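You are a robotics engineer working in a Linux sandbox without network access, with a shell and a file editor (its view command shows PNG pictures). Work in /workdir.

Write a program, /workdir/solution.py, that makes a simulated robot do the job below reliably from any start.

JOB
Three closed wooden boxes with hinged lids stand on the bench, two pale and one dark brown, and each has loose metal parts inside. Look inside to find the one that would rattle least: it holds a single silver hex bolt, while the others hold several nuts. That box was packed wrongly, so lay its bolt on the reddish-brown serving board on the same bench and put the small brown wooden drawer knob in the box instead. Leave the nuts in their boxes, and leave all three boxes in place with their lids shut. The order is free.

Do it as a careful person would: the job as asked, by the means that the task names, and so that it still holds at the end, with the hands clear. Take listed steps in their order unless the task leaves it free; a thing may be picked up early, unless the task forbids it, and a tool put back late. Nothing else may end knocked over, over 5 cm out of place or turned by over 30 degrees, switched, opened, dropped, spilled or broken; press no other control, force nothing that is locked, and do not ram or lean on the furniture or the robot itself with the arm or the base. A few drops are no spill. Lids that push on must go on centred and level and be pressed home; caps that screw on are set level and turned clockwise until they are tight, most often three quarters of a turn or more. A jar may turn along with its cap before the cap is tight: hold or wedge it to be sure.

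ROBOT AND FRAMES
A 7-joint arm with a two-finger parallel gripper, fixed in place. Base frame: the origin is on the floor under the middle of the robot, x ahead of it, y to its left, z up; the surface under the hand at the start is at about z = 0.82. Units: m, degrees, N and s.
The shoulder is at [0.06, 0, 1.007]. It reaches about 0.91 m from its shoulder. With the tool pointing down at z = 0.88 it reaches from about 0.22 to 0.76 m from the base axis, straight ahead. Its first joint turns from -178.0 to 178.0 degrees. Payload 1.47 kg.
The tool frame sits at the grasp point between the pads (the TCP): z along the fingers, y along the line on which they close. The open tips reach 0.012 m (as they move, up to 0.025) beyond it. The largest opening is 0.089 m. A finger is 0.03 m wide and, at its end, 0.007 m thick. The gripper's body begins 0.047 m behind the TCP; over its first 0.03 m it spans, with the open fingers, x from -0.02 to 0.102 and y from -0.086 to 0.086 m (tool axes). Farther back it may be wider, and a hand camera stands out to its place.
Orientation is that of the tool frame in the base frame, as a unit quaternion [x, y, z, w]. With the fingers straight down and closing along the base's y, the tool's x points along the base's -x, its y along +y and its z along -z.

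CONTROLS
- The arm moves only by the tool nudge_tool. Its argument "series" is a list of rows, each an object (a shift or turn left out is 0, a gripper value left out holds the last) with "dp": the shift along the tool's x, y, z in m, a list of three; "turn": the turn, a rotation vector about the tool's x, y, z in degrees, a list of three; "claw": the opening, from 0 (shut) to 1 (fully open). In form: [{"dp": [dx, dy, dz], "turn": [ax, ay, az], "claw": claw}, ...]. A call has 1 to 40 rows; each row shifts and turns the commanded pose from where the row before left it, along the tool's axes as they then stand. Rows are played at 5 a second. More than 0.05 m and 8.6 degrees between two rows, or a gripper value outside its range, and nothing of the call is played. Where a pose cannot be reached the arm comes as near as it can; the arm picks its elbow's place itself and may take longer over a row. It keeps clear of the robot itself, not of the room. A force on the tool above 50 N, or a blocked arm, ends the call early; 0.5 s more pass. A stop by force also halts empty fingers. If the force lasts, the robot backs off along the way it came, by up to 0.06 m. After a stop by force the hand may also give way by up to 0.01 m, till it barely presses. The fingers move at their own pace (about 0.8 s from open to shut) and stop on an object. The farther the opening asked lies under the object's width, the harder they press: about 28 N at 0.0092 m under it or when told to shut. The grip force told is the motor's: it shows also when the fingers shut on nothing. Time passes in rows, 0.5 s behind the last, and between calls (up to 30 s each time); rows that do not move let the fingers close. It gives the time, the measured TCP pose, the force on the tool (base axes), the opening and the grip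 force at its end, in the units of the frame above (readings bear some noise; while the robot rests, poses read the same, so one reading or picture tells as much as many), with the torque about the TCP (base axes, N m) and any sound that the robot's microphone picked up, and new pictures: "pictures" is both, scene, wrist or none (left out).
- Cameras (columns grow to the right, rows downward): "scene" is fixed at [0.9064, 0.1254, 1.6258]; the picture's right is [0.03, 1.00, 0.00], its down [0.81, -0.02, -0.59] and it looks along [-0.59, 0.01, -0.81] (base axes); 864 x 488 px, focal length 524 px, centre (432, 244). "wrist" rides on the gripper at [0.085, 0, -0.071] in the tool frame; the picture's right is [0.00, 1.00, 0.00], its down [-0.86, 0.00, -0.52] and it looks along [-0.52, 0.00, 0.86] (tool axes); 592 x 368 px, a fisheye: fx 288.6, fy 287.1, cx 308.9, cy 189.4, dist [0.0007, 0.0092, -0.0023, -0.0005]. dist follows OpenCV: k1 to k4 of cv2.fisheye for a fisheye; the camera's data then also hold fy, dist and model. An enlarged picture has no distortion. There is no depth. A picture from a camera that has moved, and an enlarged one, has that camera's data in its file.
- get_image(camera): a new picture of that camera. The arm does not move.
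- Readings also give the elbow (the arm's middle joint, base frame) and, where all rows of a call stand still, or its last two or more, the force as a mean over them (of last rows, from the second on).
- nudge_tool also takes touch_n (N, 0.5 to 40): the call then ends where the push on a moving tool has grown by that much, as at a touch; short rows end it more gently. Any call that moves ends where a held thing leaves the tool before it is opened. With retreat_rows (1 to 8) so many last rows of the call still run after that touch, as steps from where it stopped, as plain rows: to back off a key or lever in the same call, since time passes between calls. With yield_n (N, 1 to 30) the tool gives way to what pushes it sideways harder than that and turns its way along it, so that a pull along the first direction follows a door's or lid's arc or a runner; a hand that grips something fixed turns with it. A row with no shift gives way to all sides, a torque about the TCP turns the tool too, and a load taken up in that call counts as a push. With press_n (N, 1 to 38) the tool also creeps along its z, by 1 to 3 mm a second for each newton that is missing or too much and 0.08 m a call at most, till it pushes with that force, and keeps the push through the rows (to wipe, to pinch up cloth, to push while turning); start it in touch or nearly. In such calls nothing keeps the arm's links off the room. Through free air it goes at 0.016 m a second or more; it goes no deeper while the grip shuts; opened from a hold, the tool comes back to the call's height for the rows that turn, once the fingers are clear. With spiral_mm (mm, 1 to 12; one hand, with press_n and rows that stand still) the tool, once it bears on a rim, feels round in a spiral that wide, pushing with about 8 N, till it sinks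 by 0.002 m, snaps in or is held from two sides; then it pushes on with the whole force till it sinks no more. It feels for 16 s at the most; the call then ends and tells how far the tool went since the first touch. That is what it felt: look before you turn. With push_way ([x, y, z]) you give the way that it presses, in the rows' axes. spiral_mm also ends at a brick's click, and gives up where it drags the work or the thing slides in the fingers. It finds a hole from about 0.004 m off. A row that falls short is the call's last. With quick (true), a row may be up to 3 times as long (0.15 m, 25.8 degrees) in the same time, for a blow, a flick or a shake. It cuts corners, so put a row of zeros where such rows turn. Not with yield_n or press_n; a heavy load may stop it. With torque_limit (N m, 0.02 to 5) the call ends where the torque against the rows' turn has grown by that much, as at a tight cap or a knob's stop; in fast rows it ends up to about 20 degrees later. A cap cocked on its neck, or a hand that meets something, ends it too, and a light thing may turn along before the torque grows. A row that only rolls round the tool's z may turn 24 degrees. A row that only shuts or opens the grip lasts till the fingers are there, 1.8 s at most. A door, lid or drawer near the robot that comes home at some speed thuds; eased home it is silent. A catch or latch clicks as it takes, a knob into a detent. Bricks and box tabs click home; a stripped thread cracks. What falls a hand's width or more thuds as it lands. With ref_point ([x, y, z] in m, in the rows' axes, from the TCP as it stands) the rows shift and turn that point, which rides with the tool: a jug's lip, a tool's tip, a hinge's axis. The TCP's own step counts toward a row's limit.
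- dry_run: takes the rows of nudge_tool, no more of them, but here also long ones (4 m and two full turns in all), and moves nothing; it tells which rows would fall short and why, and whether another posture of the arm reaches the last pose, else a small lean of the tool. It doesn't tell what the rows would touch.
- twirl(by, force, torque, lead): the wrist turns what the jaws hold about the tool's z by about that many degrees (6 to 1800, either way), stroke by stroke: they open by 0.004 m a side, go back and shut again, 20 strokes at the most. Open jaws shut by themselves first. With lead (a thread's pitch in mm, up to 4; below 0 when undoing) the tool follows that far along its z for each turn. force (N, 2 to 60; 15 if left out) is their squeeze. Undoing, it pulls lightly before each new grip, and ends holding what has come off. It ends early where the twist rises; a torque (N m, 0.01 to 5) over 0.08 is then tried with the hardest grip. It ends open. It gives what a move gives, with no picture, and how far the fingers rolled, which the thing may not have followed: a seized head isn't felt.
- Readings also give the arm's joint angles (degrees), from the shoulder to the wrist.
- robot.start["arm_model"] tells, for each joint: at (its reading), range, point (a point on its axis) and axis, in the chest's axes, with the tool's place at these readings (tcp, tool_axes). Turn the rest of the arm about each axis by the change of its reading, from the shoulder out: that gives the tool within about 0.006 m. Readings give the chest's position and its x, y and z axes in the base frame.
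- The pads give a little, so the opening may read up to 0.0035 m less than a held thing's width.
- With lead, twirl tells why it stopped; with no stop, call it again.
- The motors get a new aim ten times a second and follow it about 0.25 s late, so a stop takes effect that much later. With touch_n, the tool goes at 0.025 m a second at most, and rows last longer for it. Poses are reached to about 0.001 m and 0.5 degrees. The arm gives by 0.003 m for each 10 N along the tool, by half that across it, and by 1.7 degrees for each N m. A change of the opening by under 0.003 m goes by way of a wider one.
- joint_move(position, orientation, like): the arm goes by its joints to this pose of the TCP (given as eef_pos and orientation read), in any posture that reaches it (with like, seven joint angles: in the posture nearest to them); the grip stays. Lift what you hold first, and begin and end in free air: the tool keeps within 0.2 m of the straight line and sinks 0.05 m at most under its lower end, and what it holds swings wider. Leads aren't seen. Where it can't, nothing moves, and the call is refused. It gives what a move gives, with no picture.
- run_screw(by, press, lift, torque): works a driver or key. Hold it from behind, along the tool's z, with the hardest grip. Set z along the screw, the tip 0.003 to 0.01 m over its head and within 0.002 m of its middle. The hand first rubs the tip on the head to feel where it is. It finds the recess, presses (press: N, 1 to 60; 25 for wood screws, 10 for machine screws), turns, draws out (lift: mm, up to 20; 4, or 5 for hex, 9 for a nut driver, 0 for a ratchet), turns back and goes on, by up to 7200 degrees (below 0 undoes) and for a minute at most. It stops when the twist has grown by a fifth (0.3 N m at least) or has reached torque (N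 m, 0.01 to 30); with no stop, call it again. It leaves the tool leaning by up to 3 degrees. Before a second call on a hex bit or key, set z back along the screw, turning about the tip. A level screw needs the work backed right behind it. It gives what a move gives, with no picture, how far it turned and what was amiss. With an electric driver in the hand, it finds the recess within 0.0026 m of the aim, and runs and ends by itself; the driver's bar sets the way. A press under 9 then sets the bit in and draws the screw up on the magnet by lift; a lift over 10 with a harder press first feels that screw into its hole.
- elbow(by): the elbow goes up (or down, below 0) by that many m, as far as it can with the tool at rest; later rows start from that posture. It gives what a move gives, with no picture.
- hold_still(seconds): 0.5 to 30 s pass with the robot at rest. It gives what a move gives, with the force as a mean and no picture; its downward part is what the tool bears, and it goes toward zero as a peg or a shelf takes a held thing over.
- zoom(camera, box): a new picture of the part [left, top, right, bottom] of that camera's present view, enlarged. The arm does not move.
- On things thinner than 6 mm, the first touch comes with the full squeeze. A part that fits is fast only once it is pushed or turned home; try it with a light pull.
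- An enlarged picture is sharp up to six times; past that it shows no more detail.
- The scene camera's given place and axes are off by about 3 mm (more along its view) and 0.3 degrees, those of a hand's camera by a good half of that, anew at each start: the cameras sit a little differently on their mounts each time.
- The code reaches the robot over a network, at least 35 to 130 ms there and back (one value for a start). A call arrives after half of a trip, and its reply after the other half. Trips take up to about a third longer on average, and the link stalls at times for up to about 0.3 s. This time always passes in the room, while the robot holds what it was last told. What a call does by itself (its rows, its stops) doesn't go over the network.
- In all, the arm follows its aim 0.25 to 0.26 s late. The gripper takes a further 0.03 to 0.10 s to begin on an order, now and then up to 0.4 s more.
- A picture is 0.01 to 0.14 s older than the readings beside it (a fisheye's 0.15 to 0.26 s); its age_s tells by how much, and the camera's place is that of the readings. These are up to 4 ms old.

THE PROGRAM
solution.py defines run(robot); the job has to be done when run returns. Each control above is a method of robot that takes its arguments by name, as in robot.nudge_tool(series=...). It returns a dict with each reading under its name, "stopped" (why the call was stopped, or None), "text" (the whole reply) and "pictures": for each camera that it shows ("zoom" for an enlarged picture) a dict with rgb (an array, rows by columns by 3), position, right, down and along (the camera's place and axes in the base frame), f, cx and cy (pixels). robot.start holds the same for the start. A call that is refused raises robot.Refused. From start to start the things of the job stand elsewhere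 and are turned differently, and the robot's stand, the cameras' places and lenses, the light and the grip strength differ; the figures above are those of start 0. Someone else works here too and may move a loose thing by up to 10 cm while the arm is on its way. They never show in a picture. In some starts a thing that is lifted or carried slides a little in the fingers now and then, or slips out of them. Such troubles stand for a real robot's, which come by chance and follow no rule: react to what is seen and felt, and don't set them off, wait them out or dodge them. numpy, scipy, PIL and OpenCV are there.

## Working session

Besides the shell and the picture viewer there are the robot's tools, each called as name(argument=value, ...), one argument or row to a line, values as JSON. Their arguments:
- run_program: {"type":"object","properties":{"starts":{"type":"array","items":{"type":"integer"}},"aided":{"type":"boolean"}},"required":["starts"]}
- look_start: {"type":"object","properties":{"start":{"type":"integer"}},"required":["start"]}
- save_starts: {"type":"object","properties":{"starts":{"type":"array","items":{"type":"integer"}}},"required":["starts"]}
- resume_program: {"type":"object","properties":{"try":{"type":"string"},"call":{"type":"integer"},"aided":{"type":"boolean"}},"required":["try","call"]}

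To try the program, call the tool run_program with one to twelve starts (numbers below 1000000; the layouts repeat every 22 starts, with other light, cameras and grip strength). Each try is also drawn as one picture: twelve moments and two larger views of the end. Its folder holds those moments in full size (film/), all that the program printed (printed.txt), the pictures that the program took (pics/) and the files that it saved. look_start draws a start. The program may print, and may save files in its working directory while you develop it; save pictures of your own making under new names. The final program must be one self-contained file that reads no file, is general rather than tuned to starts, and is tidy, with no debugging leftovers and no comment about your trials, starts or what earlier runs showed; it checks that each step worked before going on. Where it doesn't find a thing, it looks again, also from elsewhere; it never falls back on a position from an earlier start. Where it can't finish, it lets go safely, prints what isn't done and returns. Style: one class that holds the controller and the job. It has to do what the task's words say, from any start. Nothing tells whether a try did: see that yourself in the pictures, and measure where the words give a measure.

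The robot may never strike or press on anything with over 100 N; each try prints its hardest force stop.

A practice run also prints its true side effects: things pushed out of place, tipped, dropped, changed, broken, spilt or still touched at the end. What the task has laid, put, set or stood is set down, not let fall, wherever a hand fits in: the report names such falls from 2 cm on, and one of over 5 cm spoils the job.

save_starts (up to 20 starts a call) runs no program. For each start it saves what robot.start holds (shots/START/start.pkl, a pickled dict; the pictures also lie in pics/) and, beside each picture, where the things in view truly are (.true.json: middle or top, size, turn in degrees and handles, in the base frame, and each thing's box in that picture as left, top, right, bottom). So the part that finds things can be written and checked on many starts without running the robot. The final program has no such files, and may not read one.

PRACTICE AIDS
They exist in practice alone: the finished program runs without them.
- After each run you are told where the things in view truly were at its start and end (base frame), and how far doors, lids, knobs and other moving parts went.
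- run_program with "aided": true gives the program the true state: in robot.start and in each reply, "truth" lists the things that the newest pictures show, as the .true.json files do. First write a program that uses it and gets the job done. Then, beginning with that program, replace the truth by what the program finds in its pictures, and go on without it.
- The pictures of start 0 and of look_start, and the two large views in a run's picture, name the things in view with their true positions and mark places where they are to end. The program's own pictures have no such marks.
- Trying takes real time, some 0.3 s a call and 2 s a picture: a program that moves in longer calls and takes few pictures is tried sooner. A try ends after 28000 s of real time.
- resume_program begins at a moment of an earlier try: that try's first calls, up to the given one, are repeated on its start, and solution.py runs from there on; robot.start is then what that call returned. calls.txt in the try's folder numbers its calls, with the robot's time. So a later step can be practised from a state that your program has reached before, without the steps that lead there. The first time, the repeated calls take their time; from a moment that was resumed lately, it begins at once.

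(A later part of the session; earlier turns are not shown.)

```bash
cd /workdir && ls . dev runs && cat dev/p1.py
```

```text
.:
dev
pics
runs
shots
solution.py
start0
view

dev:
__pycache__
base.py
calib.pkl
data.py
kin.py
m2.py
mont.py
off.py
p1.py
p2.py
prof.py
show.py
showlog.py
t1.py
t2.py
t3.py
t4.py
t5.py
tab.py
vis.py

runs:
003_start0
004_start21
005_start0
006_start0
007_start0
008_start1
008_start2
008_start4
009_start10
009_start18
009_start25
009_start27
009_start33
009_start35
009_start41
009_start9
"""Find the box with the single bolt, lay the bolt on the red board and put the knob in its place."""
import itertools
from types import SimpleNamespace as Item

import cv2
import numpy as np
from scipy import ndimage
from scipy.spatial.transform import Rotation


class BoxJob:
    """Arm control, vision and the job itself. Metres, degrees and newtons, in the base frame."""

    BENCH = 0.82
    FLOOR = BENCH + 0.008
    BOARD_TOP = BENCH + 0.016
    WORK_AREA = ((0.28, 0.92), (-0.30, 0.76))
    UP = np.array([0.0, 0.0, 1.0])

    # A box's pose is (x, y, yaw, lid angle); its own x runs from the tab to the hinge.
    BODY = np.array([0.055, 0.0795, 0.030])
    WALL = 0.009
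    HINGE = np.array([0.056, 0.0, 0.060])
    LID = (np.array([-0.056, 0.0, 0.0055]), np.array([0.0547, 0.079, 0.0047]))
    TAB = (np.array([-0.1185, 0.0, 0.005]), np.array([0.008, 0.020, 0.004]))
    TAB_GRIP = np.array([-0.123, 0.0, 0.0055])
    LID_OPEN = 97.0

    BOLT_LENGTH = 0.050
    BOLT_SHANK = 0.008
    KNOB_WIDTH = 0.037
    KNOB_HEIGHT = 0.034
    KNOB_BRIM = 0.024

    FULL_OPEN = 0.089
    CAMERA = np.array([0.085, 0.0, -0.071])
    CAMERA_LEAN = 31.0
    PAD_CORNER = np.array([-0.009, 0.0, 0.020])

    def __init__(self, robot):
        self.robot = robot
        self.state = robot.start
        model = robot.start["arm_model"]
        self.joint_zero = np.array(model["at"], float)
        self.joint_range = np.array(model["range"], float)
        self.joint_points = np.array(model["point"], float) + robot.start["chest position"]
        axes = np.array(model["axis"], float)
        self.joint_axes = axes / np.linalg.norm(axes, axis=1, keepdims=True)
        self.tool_zero = (np.array(model["tcp"], float) + robot.start["chest position"],
                          Rotation.from_matrix(np.array(model["tool_axes"], float).T).as_matrix())
        self.hand_clouds = {}
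        self.mount = np.zeros(6)
        self.bench_tone = np.array([0.14, 0.18])
        self.boxes = []
        self.board = None
        self.knob = None
        self.held = None
        self.todo = []

    # ---------------------------------------------------------------- geometry

    @staticmethod
    def turn(axis, angle):
        c, s = np.cos(np.radians(angle)), np.sin(np.radians(angle))
        if axis == "z":
            return np.array([[c, -s, 0], [s, c, 0], [0, 0, 1.0]])
        return np.array([[c, 0, s], [0, 1.0, 0], [-s, 0, c]])

    def hand(self, yaw, lean=0.0):
        """Tool axes with the fingers down, leaning towards the heading `yaw`, the camera behind them."""
        return self.turn("z", yaw) @ self.turn("y", -lean) @ np.diag([-1.0, 1.0, -1.0])

    def heading(self, point):
        x, y = np.asarray(point)[:2] - self.joint_points[0, :2]
        return float(np.degrees(np.arctan2(y, x)))

    @staticmethod
    def tip(width):
        """How far the fingertips reach beyond the TCP at this opening."""
        return 0.055 * np.sqrt(1 - (width / 0.11 - 0.148) ** 2) - 0.030

    def box_parts(self, pose):
        """Body, lid and tab as cuboids (centre, axes, half sizes)."""
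        axes = self.turn("z", pose[2])
        foot = np.array([pose[0], pose[1], self.BENCH])
        hinge, swung = foot + axes @ self.HINGE, axes @ self.turn("y", pose[3])
        return [(foot + self.BODY[2] * self.UP, axes, self.BODY)] + [
            (hinge + swung @ centre, swung, half) for centre, half in (self.LID, self.TAB)]

    def box_solids(self, pose):
        """The cuboids that a hand can meet: an open box is hollow."""
        parts = self.box_parts(pose)
        if pose[3] < 45:
            return parts
        centre, axes, half = parts[0]
        walls = []
        for axis, side in ((0, -1), (0, 1), (1, -1), (1, 1), (2, -1)):
            size = half.copy()
            size[axis] = (self.WALL if axis < 2 else self.FLOOR - self.BENCH) / 2
            walls.append((centre + side * (half[axis] - size[axis]) * axes[:, axis], axes, size))
        return walls + parts[1:]

    def obstacles(self, without=None):
        solids = [s for box in self.boxes if box is not without for s in self.box_solids(box.pose)]
        if self.board is not None:
            solids += self.board.solids
        if self.knob is not None and self.knob is not without and self.knob is not self.held:
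            half = np.array([self.KNOB_WIDTH, self.KNOB_WIDTH, self.KNOB_HEIGHT]) / 2
            solids.append((self.knob.at + half[2] * self.UP, np.eye(3), half))
        return solids

    @staticmethod
    def distance(points, solids):
        """Distance of each point to the nearest cuboid, negative inside."""
        nearest = np.full(points.shape[:-1], 1.0)
        for centre, axes, half in solids:
            out = np.abs((points - centre) @ axes) - half
            gap = np.linalg.norm(np.maximum(out, 0), axis=-1) + np.minimum(out.max(-1), 0)
            nearest = np.minimum(nearest, gap)
        return nearest

    def hand_parts(self, width):
        """Points on the fingers' parts, then on the rest of the hand, in tool axes."""
        key = round(width, 3)
        if key not in self.hand_clouds:
            y, z = key / 2, self.tip(key)
            finger = [(0.016, y, y + 0.007, z - 0.008, z), (0.016, y, y + 0.014, z - 0.040, z - 0.007),
                      (0.015, y, y + 0.025, z - 0.050, z - 0.033), (0.015, y - 0.008, y + 0.038, z - 0.065, z - 0.048),
                      (0.010, y - 0.008, 0.056 + 0.74 * y, z - 0.095, z - 0.057 - 0.24 * y)]
            blocks = [((-x, x), (s * y0, s * y1), (z0, z1)) for x, y0, y1, z0, z1 in finger for s in (-1, 1)]
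            blocks += [((-0.026, 0.029), (-0.052, 0.052), (-0.080, -0.042)),
                       ((-0.033, 0.034), (-0.052, 0.052), (-0.120, -0.080)),
                       ((-0.039, 0.039), (-0.048, 0.048), (-0.210, -0.120)),
                       ((-0.012, 0.012), (-0.075, 0.075), (-0.175, -0.148)),
                       ((-0.058, -0.030), (-0.020, 0.020), (-0.118, -0.078)),
                       ((0.035, 0.085), (-0.010, 0.010), (-0.125, -0.092)),
                       ((0.075, 0.108), (-0.016, 0.016), (-0.098, -0.062))]
            clouds = []
            for block in blocks:
                ticks = [np.linspace(a, b, 2 + int(abs(b - a) / 0.011)) for a, b in block]
                grid = np.stack(np.meshgrid(*ticks, indexing="ij"), -1)
                skin = np.ones(grid.shape[:3], bool)
                skin[1:-1, 1:-1, 1:-1] = False
                clouds.append(grid[skin])
            self.hand_clouds[key] = clouds
        return self.hand_clouds[key]

    def clearance(self, poses, width, solids, ground=None, load=None):
        """Least gap between the hand, with its load, and the solids and the bench.

        With `ground`, the fingers are meant to come down to that level, and nothing under it counts for them.
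        """
        clouds = self.hand_parts(width)
        fingers = np.vstack(clouds[:4] + ([] if load is None else [load]))
        rest = np.vstack(clouds[4:])
        higher = solids if ground is None else [
            s for s in solids if s[0][2] + np.abs(s[1][2]) @ s[2] > ground + 0.003]
        least = 1.0
        for cloud, near, level in ((fingers, higher, self.BENCH if ground is None else 0), (rest, solids, self.BENCH)):
            points = np.concatenate([p + cloud @ axes.T for p, axes in poses])
            top = max([s[0][2] + np.abs(s[1][2]) @ s[2] for s in near], default=0)
            least = min(least, points[:, 2].min() - level)
            for solid in near:
                reach = np.abs(solid[1]) @ solid[2] + 0.04
                close = points[points[:, 2] < top + 0.04]
                close = close[(np.abs(close - solid[0]) < reach).all(1)]
                least = min(least, self.distance(close, [solid]).min(initial=0.04))
        return least

    # ---------------------------------------------------------------- kinematics

    def forward(self, joints):
        """Tool pose, and each joint's point and axis."""
        steps = Rotation.from_rotvec(self.joint_axes * np.radians(joints - self.joint_zero)[:, None]).as_matrix()
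        rot, shift, points, axes = np.eye(3), np.zeros(3), [], []
        for point, axis, step in zip(self.joint_points, self.joint_axes, steps):
            points.append(rot @ point + shift)
            axes.append(rot @ axis)
            shift = shift + rot @ (point - step @ point)
            rot = rot @ step
        return rot @ self.tool_zero[0] + shift, rot @ self.tool_zero[1], np.array(points), np.array(axes)

    def inverse(self, position, axes, seed=None):
        """Joint angles with the elbow on top and room to every limit, or None."""
        if seed is None:
            heading = self.heading(position)
            yaw = np.degrees(np.arctan2(-axes[0, 1], axes[1, 1]))
            seed = [heading, 15, 0, 95, 0, 65, (heading - yaw) % 360 - 180]
        joints, free = np.array(seed, float), [0, 1, 3, 4, 5, 6]
        for _ in range(30):
            p, rot, points, spins = self.forward(joints)
            error = np.r_[position - p, 0.3 * Rotation.from_matrix(axes @ rot.T).as_rotvec()]
            if np.linalg.norm(error) < 3e-4:
                joints[6] = (joints[6] + 180) % 360 - 180
                inside = (joints > self.joint_range[:, 0] + 10) & (joints < self.joint_range[:, 1] - 10)
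                return joints if inside.all() and 38 < joints[3] < 162 and joints[5] > 12 else None
            jac = np.hstack([np.cross(spins, p - points), 0.3 * spins])[free].T
            step = np.degrees(jac.T @ np.linalg.solve(jac @ jac.T + 1e-5 * np.eye(6), error))
            joints[free] += step * min(1.0, 20 / np.abs(step).max())
        return None

    def arm_clearance(self, poses, solids):
        """Least gap between wrist and forearm and the solids along these poses; negative if out of reach."""
        joints, balls = None, []
        for position, axes in poses:
            before, joints = joints, self.inverse(position, axes, joints)
            if joints is None or (before is not None and np.abs(joints - before).max() > 60):
                return -1.0
            _, _, points, spins = self.forward(joints)
            balls += [position - 0.23 * axes[:, 2], points[5] + 0.04 * spins[5], points[5] - 0.04 * spins[5]]
            balls += list(np.linspace(points[5], points[3], 10))
        return self.distance(np.array(balls), solids).min() - 0.05

    @staticmethod
    def subdivide(poses, step, angle):
        """The poses after the first, with enough of them in between."""
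        out = []
        for (p0, axes0), (p1, axes1) in zip(poses, poses[1:]):
            spin = Rotation.from_matrix(axes0.T @ axes1).as_rotvec()
            count = max(1, int(np.ceil(max(np.linalg.norm(p1 - p0) / step, np.degrees(np.linalg.norm(spin)) / angle))))
            out += [(p0 + (p1 - p0) * k / count, axes0 @ Rotation.from_rotvec(spin * k / count).as_matrix())
                    for k in range(1, count + 1)]
        return out

    def route(self, start, goal, width, load=None):
        """A short, clear way between two poses, low with a load, or None."""
        ends = [self.inverse(*start), self.inverse(*goal)]
        if ends[0] is None:
            ends[0] = self.joints
        if ends[1] is None:
            return None
        solids = self.obstacles()
        gaps = [self.clearance([pose], width, solids, load=load) for pose in (start, goal)]
        need = min(0.018, 0.8 * min(gaps))
        turned = np.abs(ends[1] - ends[0])[4:].max()
        stops = [None] + list(itertools.product((0.34, 0.42, 0.50, 0.58), (0.0, 0.1, 0.2, 0.3, 0.4)))
        ways = [([start[0], goal[0]], 0, 1)]
        for height, stop, rise, sink in itertools.product(np.arange(0.94, 1.2, 0.04), stops, (0, 1), (0, 1)):
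            if (rise and height < start[0][2] + 0.01) or (sink and height < goal[0][2] + 0.01):
                continue
            corners = [xy for xy in (start[0][:2] if rise else None, stop, goal[0][:2] if sink else None)
                       if xy is not None]
            if corners:
                way = [start[0]] + [np.array([*xy, height]) for xy in corners] + [goal[0]]
                ways.append((way, rise, len(way) - 1 - sink))
        lift_cost = 0.0 if load is None else 2.5
        ways.sort(key=lambda w: np.linalg.norm(np.diff(w[0], axis=0), axis=1).sum()
                  + lift_cost * max(p[2] for p in w[0]))
        shares = np.linspace(0, 1, 41)
        attitudes = [start[1]] + [self.forward(ends[0] + s * (ends[1] - ends[0]))[1] for s in shares[1:-1]] + [goal[1]]
        for way, first, last in ways:
            run = np.r_[0, np.cumsum(np.linalg.norm(np.diff(way, axis=0), axis=1) + 1e-6)]
            poses = [start]
            for k in range(1, len(way)):
                share = np.clip((run[k - 1:k + 1] - run[first]) / max(run[last] - run[first], 1e-6), 0, 1)
                count = int(max((run[k] - run[k - 1]) / 0.02, (share[1] - share[0]) * turned / 12)) + 1
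                poses += [(way[k - 1] + (way[k] - way[k - 1]) * t, attitudes[round(40 * np.interp(t, (0, 1), share))])
                          for t in np.arange(1, count + 1) / count]
            poses[-1] = goal
            if all(self.clearance(part, width, solids, load=load) >= need for part in (poses[::4], poses)) \
                    and self.arm_clearance(poses[1:], solids) > 0.008:
                return poses[1:]
        return None

    # ---------------------------------------------------------------- moving

    @property
    def pose(self):
        return np.array(self.state["eef_pos"], float), Rotation.from_quat(self.state["orientation"]).as_matrix()

    @property
    def joints(self):
        return np.array(self.state["joint angles"], float)

    @property
    def width(self):
        return float(self.state["width"])

    def follow(self, poses, step=0.035, width=None, **options):
        """Go through the poses; tell why the arm stopped early, if it did."""
        track = [self.pose] + self.subdivide([self.pose] + list(poses), step, 7.5)
        rows = [{"dp": (a.T @ (q - p)).tolist(), "turn": Rotation.from_matrix(a.T @ b).as_rotvec(degrees=True).tolist()}
                for (p, a), (q, b) in zip(track, track[1:])]
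        if width is not None:
            rows[0]["claw"] = min(1.0, width / self.FULL_OPEN)
        for k in range(0, len(rows), 40):
            self.state = self.robot.nudge_tool(series=rows[k:k + 40], **options)
            if self.state["stopped"]:
                return str(self.state["stopped"])
        return None

    def set_opening(self, width):
        self.state = self.robot.nudge_tool(series=[{"claw": float(np.clip(width / self.FULL_OPEN, 0, 1))}] * 2)

    def settle(self, goal):
        """Take out what is left of the error at a pose, and make sure that the hand is there."""
        for _ in range(2):
            if np.linalg.norm(self.pose[0] - goal[0]) > 0.0018:
                self.follow([goal], step=0.01)
        if np.linalg.norm(self.pose[0] - goal[0]) > 0.008:
            raise RuntimeError("the hand did not get where it was sent")

    def travel(self, goal, width=None):
        """Go through free air to a pose, with the fingers at `width` or as they are."""
        load = None if self.held is None else self.held.load
        way = self.route(self.pose, goal, max(self.width, width or 0), load)
        if way is None:
            raise RuntimeError("there is no clear way for the hand")
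        stopped = self.follow(self.thin(way), step=0.045, width=width)
        self.check_hold()
        if stopped:
            raise RuntimeError(f"the arm was stopped on its way ({stopped})")
        self.settle(goal)

    def thin(self, poses):
        """Every pose is kept where the way bends, every other one along straight stretches."""
        kept, skipped = [poses[0]], False
        for here, after in zip(poses[1:], poses[2:]):
            straight = np.linalg.norm(here[0] - (kept[-1][0] + after[0]) / 2) < 0.002
            skipped = straight and not skipped
            if not skipped:
                kept.append(here)
        return kept + poses[-1:]

    def feel_down(self, lowest):
        """Sink slowly till the hand bears on something; tell whether it did."""
        position, axes = self.pose
        goal = np.array([position[0], position[1], lowest])
        return self.follow([(goal, axes)], step=0.0012, touch_n=3.0) is not None

    def rise(self, by, step=0.02):
        position, axes = self.pose
        return self.follow([(position + by * self.UP, axes)], step=step)
```

```bash
cd /workdir && cat dev/p2.py && cat dev/off.py dev/data.py dev/t5.py
```

```text
    # ---------------------------------------------------------------- pictures

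    def view_from(self, picture, pose=None, width=None):
        """A picture with its colour tones, and a mask of the pixels that show the room and not the hand."""
        view = Item(**picture)
        view.fisheye = picture.get("model") == "fisheye"
        view.fy = picture.get("fy", picture["f"])
        view.frame = np.array([picture["right"], picture["down"], picture["along"]], float).T
        view.image = cv2.GaussianBlur(picture["rgb"].astype(np.float32), (0, 0), 0.7) + 6
        free = np.ones(view.image.shape[:2], np.uint8)
        if view.fisheye:
            rows, columns = np.indices(free.shape)
            free[np.hypot(columns - view.cx, rows - view.cy) > 1.07 * view.f] = 0
        if pose is not None:
            for cloud in self.hand_parts(width)[:11]:
                points = pose[0] + cloud @ pose[1].T
                points = points[(points - view.position) @ view.along > 0.01]
                if len(points) > 2:
                    hull = cv2.convexHull(np.clip(self.project(view, points), -4000, 4000).astype(np.int32))
                    cv2.fillConvexPoly(free, hull, 0)
        view.free = ndimage.minimum_filter(free, int(view.f / 22) | 1, mode="nearest")
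        view.free[[0, 1, -2, -1]] = view.free[:, [0, 1, -2, -1]] = 0
        return view

    def snap(self):
        return self.view_from(self.robot.get_image(camera="wrist")["pictures"]["wrist"], self.pose, self.width)

    def enlarge(self, view, point, radius):
        """A new, enlarged picture of the place round a point of the present view."""
        size = np.array(view.free.shape[::-1])
        middle = self.project(view, point)
        half = 1.1 * radius * view.f / np.linalg.norm(point - view.position)
        box = np.clip(np.r_[middle - half, middle + half], 0, np.r_[size, size]).astype(int)
        if (box[2:] - box[:2]).min() < 24:
            return view
        reply = self.robot.zoom(camera="wrist", box=box.tolist())
        return self.view_from(reply["pictures"]["zoom"], self.pose, self.width)

    def eye(self, view, mount=None):
        """The hand camera's place and axes, corrected for how it sits on its mount."""
        mount = self.mount if mount is None else mount
        return view.position + view.frame @ mount[:3], view.frame @ Rotation.from_rotvec(mount[3:]).as_matrix()

    def project(self, view, points, mount=None):
        position, frame = self.eye(view, mount)
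        x, y, z = np.moveaxis((np.asarray(points) - position) @ frame, -1, 0)
        if view.fisheye:
            radius = np.maximum(np.hypot(x, y), 1e-9)
            angle = np.arctan2(radius, z)
            scale = angle * np.polyval([*view.dist[::-1], 1], angle ** 2) / radius
        else:
            scale = 1 / np.maximum(z, 1e-4)
        return np.stack([view.cx + view.f * x * scale, view.cy + view.fy * y * scale], -1)

    @staticmethod
    def sample(image, pixels):
        return cv2.remap(image, (pixels - 0.5).astype(np.float32), None, cv2.INTER_LINEAR, borderValue=1)

    def is_free(self, view, pixels):
        return cv2.remap(view.free, (pixels - 0.5).astype(np.float32), None, cv2.INTER_NEAREST) > 0

    @staticmethod
    def hidden(points, eye, solids, grow):
        """Which points lie in or behind the solids, seen from the eye."""
        out = np.zeros(points.shape[:-1], bool)
        for centre, axes, half in solids:
            origin, ray = (points - centre) @ axes, (eye - points) @ axes
            ray = np.where(np.abs(ray) < 1e-9, 1e-9, ray)
            a, b = (-half - grow - origin) / ray, (half + grow - origin) / ray
            out |= np.minimum(np.maximum(a, b).min(-1), 1) > np.maximum(np.minimum(a, b).max(-1), 0)
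        return out

    def plan_view(self, view, height, area, cell, behind=()):
        """The picture as a map of a level plane, with tones counted from the bench's own."""
        xs, ys = (np.arange(a, b, cell) for a, b in area)
        points = np.stack(np.meshgrid(xs, ys, [height], indexing="ij"), -1)[:, :, 0]
        pixels = self.project(view, points)
        tone = np.log(self.sample(view.image, pixels) + 1e-3)
        warm = tone[..., 0] - tone[..., 1] - self.bench_tone[0]
        gold = tone[..., 1] - tone[..., 2] - self.bench_tone[1]
        seen = self.is_free(view, pixels) & ~self.hidden(points, self.eye(view)[0], behind, 0.002)
        return Item(points=points, warm=warm, gold=gold, light=tone[..., 1], seen=seen, cell=cell)

    @staticmethod
    def around(point, radius):
        return [(v - radius, v + radius) for v in point[:2]]

    @staticmethod
    def disc(diameter):
        return cv2.getStructuringElement(cv2.MORPH_ELLIPSE, (int(diameter) | 1,) * 2)

    def blobs(self, chart, mask, speck):
        """The patches of a mask that are thicker than `speck`, with their measures."""
        mask = cv2.morphologyEx(mask.astype(np.uint8), cv2.MORPH_OPEN, self.disc(speck / chart.cell))
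        labels, _ = ndimage.label(mask)
        edge = ndimage.binary_dilation(~chart.seen, iterations=2, border_value=1)
        found = []
        for label, window in enumerate(ndimage.find_objects(labels), 1):
            patch = ndimage.binary_fill_holes(labels[window] == label)
            xy = chart.points[window][patch][:, :2]
            if len(xy) < 12:
                continue
            middle, sides, angle = cv2.minAreaRect((xy * 1000).astype(np.float32))
            found.append(Item(xy=xy, centre=xy.mean(0), area=len(xy) * chart.cell ** 2, middle=np.array(middle) / 1000,
                              length=max(sides) / 1000 + chart.cell, breadth=min(sides) / 1000 + chart.cell,
                              angle=angle if sides[0] > sides[1] else angle + 90, cut=edge[window][patch].any(),
                              warm=np.median(chart.warm[window][patch]), light=np.median(chart.light[window][patch])))
        return found

    def take_bench_tone(self, view):
        """Learn the camera's colour cast from the bare wood that fills most of a view from above."""
        chart = self.plan_view(view, self.BENCH, ((0.44, 0.72), (-0.15, 0.5)), 0.004)
        bare = chart.seen & (chart.light > np.median(chart.light[chart.seen]) - 0.1)
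        self.bench_tone = self.bench_tone + [np.median(chart.warm[bare]), np.median(chart.gold[bare])]

    @staticmethod
    def brass(warm, gold):
        return np.minimum(gold - 2 * warm, 1.2 * gold)

    # ---------------------------------------------------------------- finding boxes

    def box_edges(self, view, pose, reach):
        """Points on a box's visible edges, and how much of an edge the picture has to either side of each."""
        eye, parts = self.eye(view)[0], self.box_parts(pose)
        local, along, owner = [], [], []
        for index, (centre, axes, half) in enumerate(parts):
            facing = (eye - centre) @ axes
            for k, (si, sj) in itertools.product(range(3), itertools.product((-1, 1), repeat=2)):
                i, j = (k + 1) % 3, (k + 2) % 3
                faces = int(si * facing[i] > half[i]) + int(sj * facing[j] > half[j])
                if faces == 0 or (faces == 2 and index == 2):
                    continue
                line = np.zeros((max(1, int(half[k] / (0.001 if index == 2 else 0.004))), 3))
                line[:, i], line[:, j] = si * half[i], sj * half[j]
                line[:, k] = 0.9 * half[k] * ((np.arange(len(line)) + 0.5) * 2 / len(line) - 1)
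                local.append(line)
                along += [axes[:, k]] * len(line)
                owner += [index] * len(line)
        edges = Item(view=view, local=np.vstack(local), owner=np.array(owner))
        points = self.edge_points(edges, pose)
        pixels = self.project(view, points)
        keep = self.is_free(view, pixels[None])[0] & ~self.hidden(points, eye, parts, -0.0003)
        if keep.sum() < 20:
            return None
        edges.local, edges.owner, edges.pixels = edges.local[keep], edges.owner[keep], pixels[keep]
        tangent = self.project(view, points[keep] + 0.001 * np.array(along)[keep]) - edges.pixels
        normal = np.c_[-tangent[:, 1], tangent[:, 0]] / np.linalg.norm(tangent, axis=1, keepdims=True)
        normal *= np.sign(((edges.pixels - self.project(view, parts[2][0])) * normal).sum(1))[:, None]
        scale = view.f / np.linalg.norm(points[keep] - eye, axis=1)
        edges.gauge = normal / scale[:, None]
        edges.offsets = np.arange(-reach, reach + 1e-6, 0.00025)
        spots = edges.pixels[:, None] + (edges.offsets[None] * scale[:, None])[..., None] * normal[:, None]
        inner, outer = (self.sample(view.image, spots + side * 1.2 * normal[:, None]) for side in (-1, 1))
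        change = (inner - outer) / ndimage.uniform_filter1d((inner + outer) / 2, 25, axis=1, mode="nearest")
        warm, gold = change[..., 0] - change[..., 1], change[..., 1] - change[..., 2]
        tones = [np.log(side + 1e-3) for side in (inner, outer)]
        yellow = [np.clip(self.brass(t[..., 0] - t[..., 1] - self.bench_tone[0],
                                     t[..., 1] - t[..., 2] - self.bench_tone[1]), 0, 0.6) for t in tones]
        edges.strength = np.where(edges.owner[:, None] == 2, 2 * np.maximum(yellow[0] - yellow[1], 0),
                                  np.sqrt(4 * warm ** 2 + 2 * gold ** 2 + change[..., 1] ** 2))
        edges.strength *= self.is_free(view, spots)
        return edges

    def edge_points(self, edges, pose):
        centres, axes, _ = (np.array(column)[edges.owner] for column in zip(*self.box_parts(pose)))
        return centres + np.einsum("nij,nj->ni", axes, edges.local)

    def edge_shift(self, edges, pose, mount=None):
        """How far each edge point moves across its edge when the box is at `pose`."""
        return ((self.project(edges.view, self.edge_points(edges, pose), mount) - edges.pixels) * edges.gauge).sum(1)

    def search_box(self, view, pose):
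        """The pose within about a centimetre that puts the most of the box's edges on the picture's."""
        edges = self.box_edges(view, pose, 0.022)
        if edges is None:
            return pose
        units = np.diag([0.0015, 0.0015, 1.5, 1.0])
        slopes = np.array([self.edge_shift(edges, pose + unit) for unit in units]) / 0.00025
        spans = [range(-7, 8), range(-7, 8), range(-4, 5), range(-5, 6) if pose[3] > 45 else [0]]
        trials = np.array(list(itertools.product(*spans)), np.float32)
        worth = ndimage.gaussian_filter1d(edges.strength / (edges.strength + 0.3), 3, axis=1)
        worth *= np.where(edges.owner == 2, 2, 1)[:, None]
        count = len(edges.offsets)
        totals = [worth[np.arange(len(worth)), np.clip(part @ slopes + count / 2, 0, count - 1).astype(int)].sum(1)
                  for part in np.array_split(trials, 15)]
        return pose + trials[np.argmax(np.concatenate(totals))] @ units

    def match_edges(self, view, pose, reach):
        """Pair each edge point with the strongest edge of the picture within reach."""
        edges = self.box_edges(view, pose, reach)
        if edges is not None:
            best = (edges.strength * (1 - 0.4 * (edges.offsets / reach) ** 2)).argmax(1)
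            peak = edges.strength[np.arange(len(best)), best]
            top = np.maximum(edges.strength - 0.8 * peak[:, None], 0) + 1e-9
            top *= np.abs(edges.offsets - edges.offsets[best, None]) < 0.0016
            edges.found = top @ edges.offsets / top.sum(1)
            edges.weight = np.minimum(peak / 0.2, 1) * (best > 0) * (best < len(edges.offsets) - 1)
        return edges

    def fit_boxes(self, views, poses, reaches=(0.003, 0.002), calibrate=False):
        """Refine box poses on the edges in the views, and the camera's mount with them if asked to."""
        poses = np.array(poses, float)
        units = np.array([0.001, 0.001, 0.5, 0.5])
        mount_units = np.array([0.0017] * 3 + [0.003] * 3)
        for reach in reaches:
            matched = [(k, self.match_edges(view, pose, reach)) for view in views for k, pose in enumerate(poses)]
            for _ in range(3):
                normal, pull = 0.01 * np.eye(6 + poses.size), np.zeros(6 + poses.size)
                normal[:6, :6] += 12 * np.eye(6)
                pull[:6] -= 12 * self.mount / mount_units * calibrate
                for k, edges in matched:
                    if edges is None:
                        continue
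                    shift = self.edge_shift(edges, poses[k])
                    jac = np.zeros((len(shift), len(pull)))
                    for i in range(4 if poses[k, 3] > 45 else 3):
                        jac[:, 6 + 4 * k + i] = self.edge_shift(edges, poses[k] + np.eye(4)[i] * units) - shift
                    for i in range(6 * calibrate):
                        jac[:, i] = self.edge_shift(edges, poses[k], self.mount + np.eye(6)[i] * mount_units) - shift
                    miss = edges.found - shift
                    weight = edges.weight / (1 + (miss / (0.3 * reach)) ** 2) / 0.001 ** 2
                    normal += jac.T @ (weight[:, None] * jac)
                    pull += jac.T @ (weight * miss)
                step = np.linalg.solve(normal, pull)
                self.mount = self.mount + step[:6] * mount_units
                poses += step[6:].reshape(-1, 4) * units
        return poses

    def box_score(self, view, pose):
        """The shares of the wood's edges and of the tab's that the picture bears out."""
        edges = self.match_edges(view, pose, 0.004)
        if edges is None:
            return 0.0, 0.0
        good = edges.weight * (np.abs(edges.found) < 0.0022)
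        return [good[part].sum() / max(part.sum(), 15) for part in (edges.owner < 2, edges.owner == 2)]

    def locate_box(self, view, guess):
        """The pose of a box near the guess and how well it fits, or None."""
        pose = self.fit_boxes([view], [self.search_box(view, np.array(guess, float))])[0]
        wood, tab = self.box_score(view, pose)
        return Item(pose=pose, score=wood + tab) if wood > 0.25 and tab > 0.4 else None

    def detect_boxes(self, view, lid=0.0):
        """All boxes with their lids at about this angle whose brass tabs show in the view."""
        tab = self.box_parts([0, 0, 0, lid])[2][0]
        chart = self.plan_view(view, tab[2], self.WORK_AREA, 0.001)
        found = []
        for blob in self.blobs(chart, chart.seen & (self.brass(chart.warm, chart.gold) > 0.3), 0.005):
            if 0.028 < blob.length < 0.054 and blob.breadth < 0.03:
                yaw = blob.angle % 180 - 90
                guesses = [[*(blob.middle - (self.turn("z", a) @ tab)[:2]), a, lid] for a in (yaw, yaw + 180)]
                fits = [fit for fit in (self.locate_box(view, guess) for guess in guesses) if fit]
                if fits:
                    found.append(max(fits, key=lambda fit: fit.score))
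        return found

import sys; sys.path.insert(0,'/workdir/dev')
from data import *
from types import SimpleNamespace as NS
from scipy.spatial.transform import Rotation as Rot
import os
src=''.join(open(f'/workdir/dev/p{k}.py').read() for k in (1,2,'2b',3) if os.path.exists(f'/workdir/dev/p{k}.py'))
exec(compile(src,'sol','exec'))
CAMF=np.array([[0,1,0],[-0.8563,0,-0.5165],[-0.5165,0,0.8563]]).T
def view(J,c,w=0.089):
    if isinstance(c,dict) and 'pictures' in c: c=pic(c)
    R=np.array([c['right'],c['down'],c['along']]).T@CAMF.T
    return J.view_from(c,(c['position']-R@J.CAMERA,R),w)
def job(L): return BoxJob(NS(start=L['start']))
def truth(r,b):
    t=min([t for t in r['truth'] if t['name']=='hinged box lid'],key=lambda t:np.linalg.norm(np.array(t['pivot'][:2])-b[:2]-[0.056,0]))
    yaw=np.degrees(np.arctan2(-t['axis'][0],t['axis'][1])); return np.array([*(np.array(t['pivot'])-BoxJob.turn('z',yaw)@[0.056,0,0])[:2],yaw,t['now']])
import glob,pickle,numpy as np,cv2
np.set_printoptions(precision=3,suppress=True,linewidth=170)
def runs(pat='00[89]_*'):
    for d in sorted(glob.glob('/workdir/runs/'+pat)):
        try: yield d.split('/')[-1],dict(pickle.load(open(d+'/log.pkl','rb')))
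        except FileNotFoundError: pass
def pic(r): return list(r['pictures'].values())[0]
def project(c,P):
    v=np.asarray(P,float)-c['position']; x,y,z=v@c['right'],v@c['down'],v@c['along']
    if c.get('model')=='fisheye':
        r=np.maximum(np.hypot(x,y),1e-9); t=np.arctan2(r,z); k=c['dist']
        s=t*(1+k[0]*t**2+k[1]*t**4+k[2]*t**6+k[3]*t**8)/r
    else: s=1/np.maximum(z,1e-6)
    return np.stack([c['cx']+c['f']*x*s,c['cy']+c.get('fy',c['f'])*y*s],-1)
from off import *
import time
rng=np.random.default_rng(0); E={}
for n,L in runs():
    J=job(L); t0=time.time()
    A=view(J,L['surveyA']); J.take_bench_tone(A); B=view(J,L['surveyB'])
    fa,fb=J.detect_boxes(A),J.detect_boxes(B)
    out=f'{n[4:]:8} A{[round(float(f.score),1) for f in fa]} B{[round(float(f.score),1) for f in fb]}'
    P=sorted([f.pose for f in fb],key=lambda p:2*p[0]+p[1])
    P=J.fit_boxes([A,B,view(J,L['hov0'])],P,(0.006,0.005,0.004,0.003,0.002),True)
    out+=f' {np.round(J.mount*([1000]*3+[573]*3),1)} {time.time()-t0:.1f}s'
    for k,p in enumerate(P):
        E.setdefault(('joint',k),[]).append((p-truth(L['surveyB'],p))*[1000,1000,1,1])
        for tag,w in (('hov',0.089 if k==0 else 0.055),('pre',0.055),('in',0.089),('top',0.055),('end',0.055)):
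            r=L[tag+str(k)]; T=truth(r,p); v=view(J,r,w)
            f=J.locate_box(v,T+rng.uniform(-1,1,4)*[.008,.008,4,3*(T[3]>1)])
            if f is None: out+=f' MISS{tag}{k}'; continue
            E.setdefault((tag,k),[]).append([*((f.pose-T)*[1000,1000,1,1]),*J.box_score(v,f.pose),1000*(J.box_parts(f.pose)[2][0]-J.box_parts(T)[2][0])[0]])
    print(out)
for k,v in sorted(E.items()): v=np.array(v); print(k,'mean',np.round(v.mean(0),1),'sd',np.round(v.std(0),1),'min',np.round(v.min(0)[4:6],2))
```

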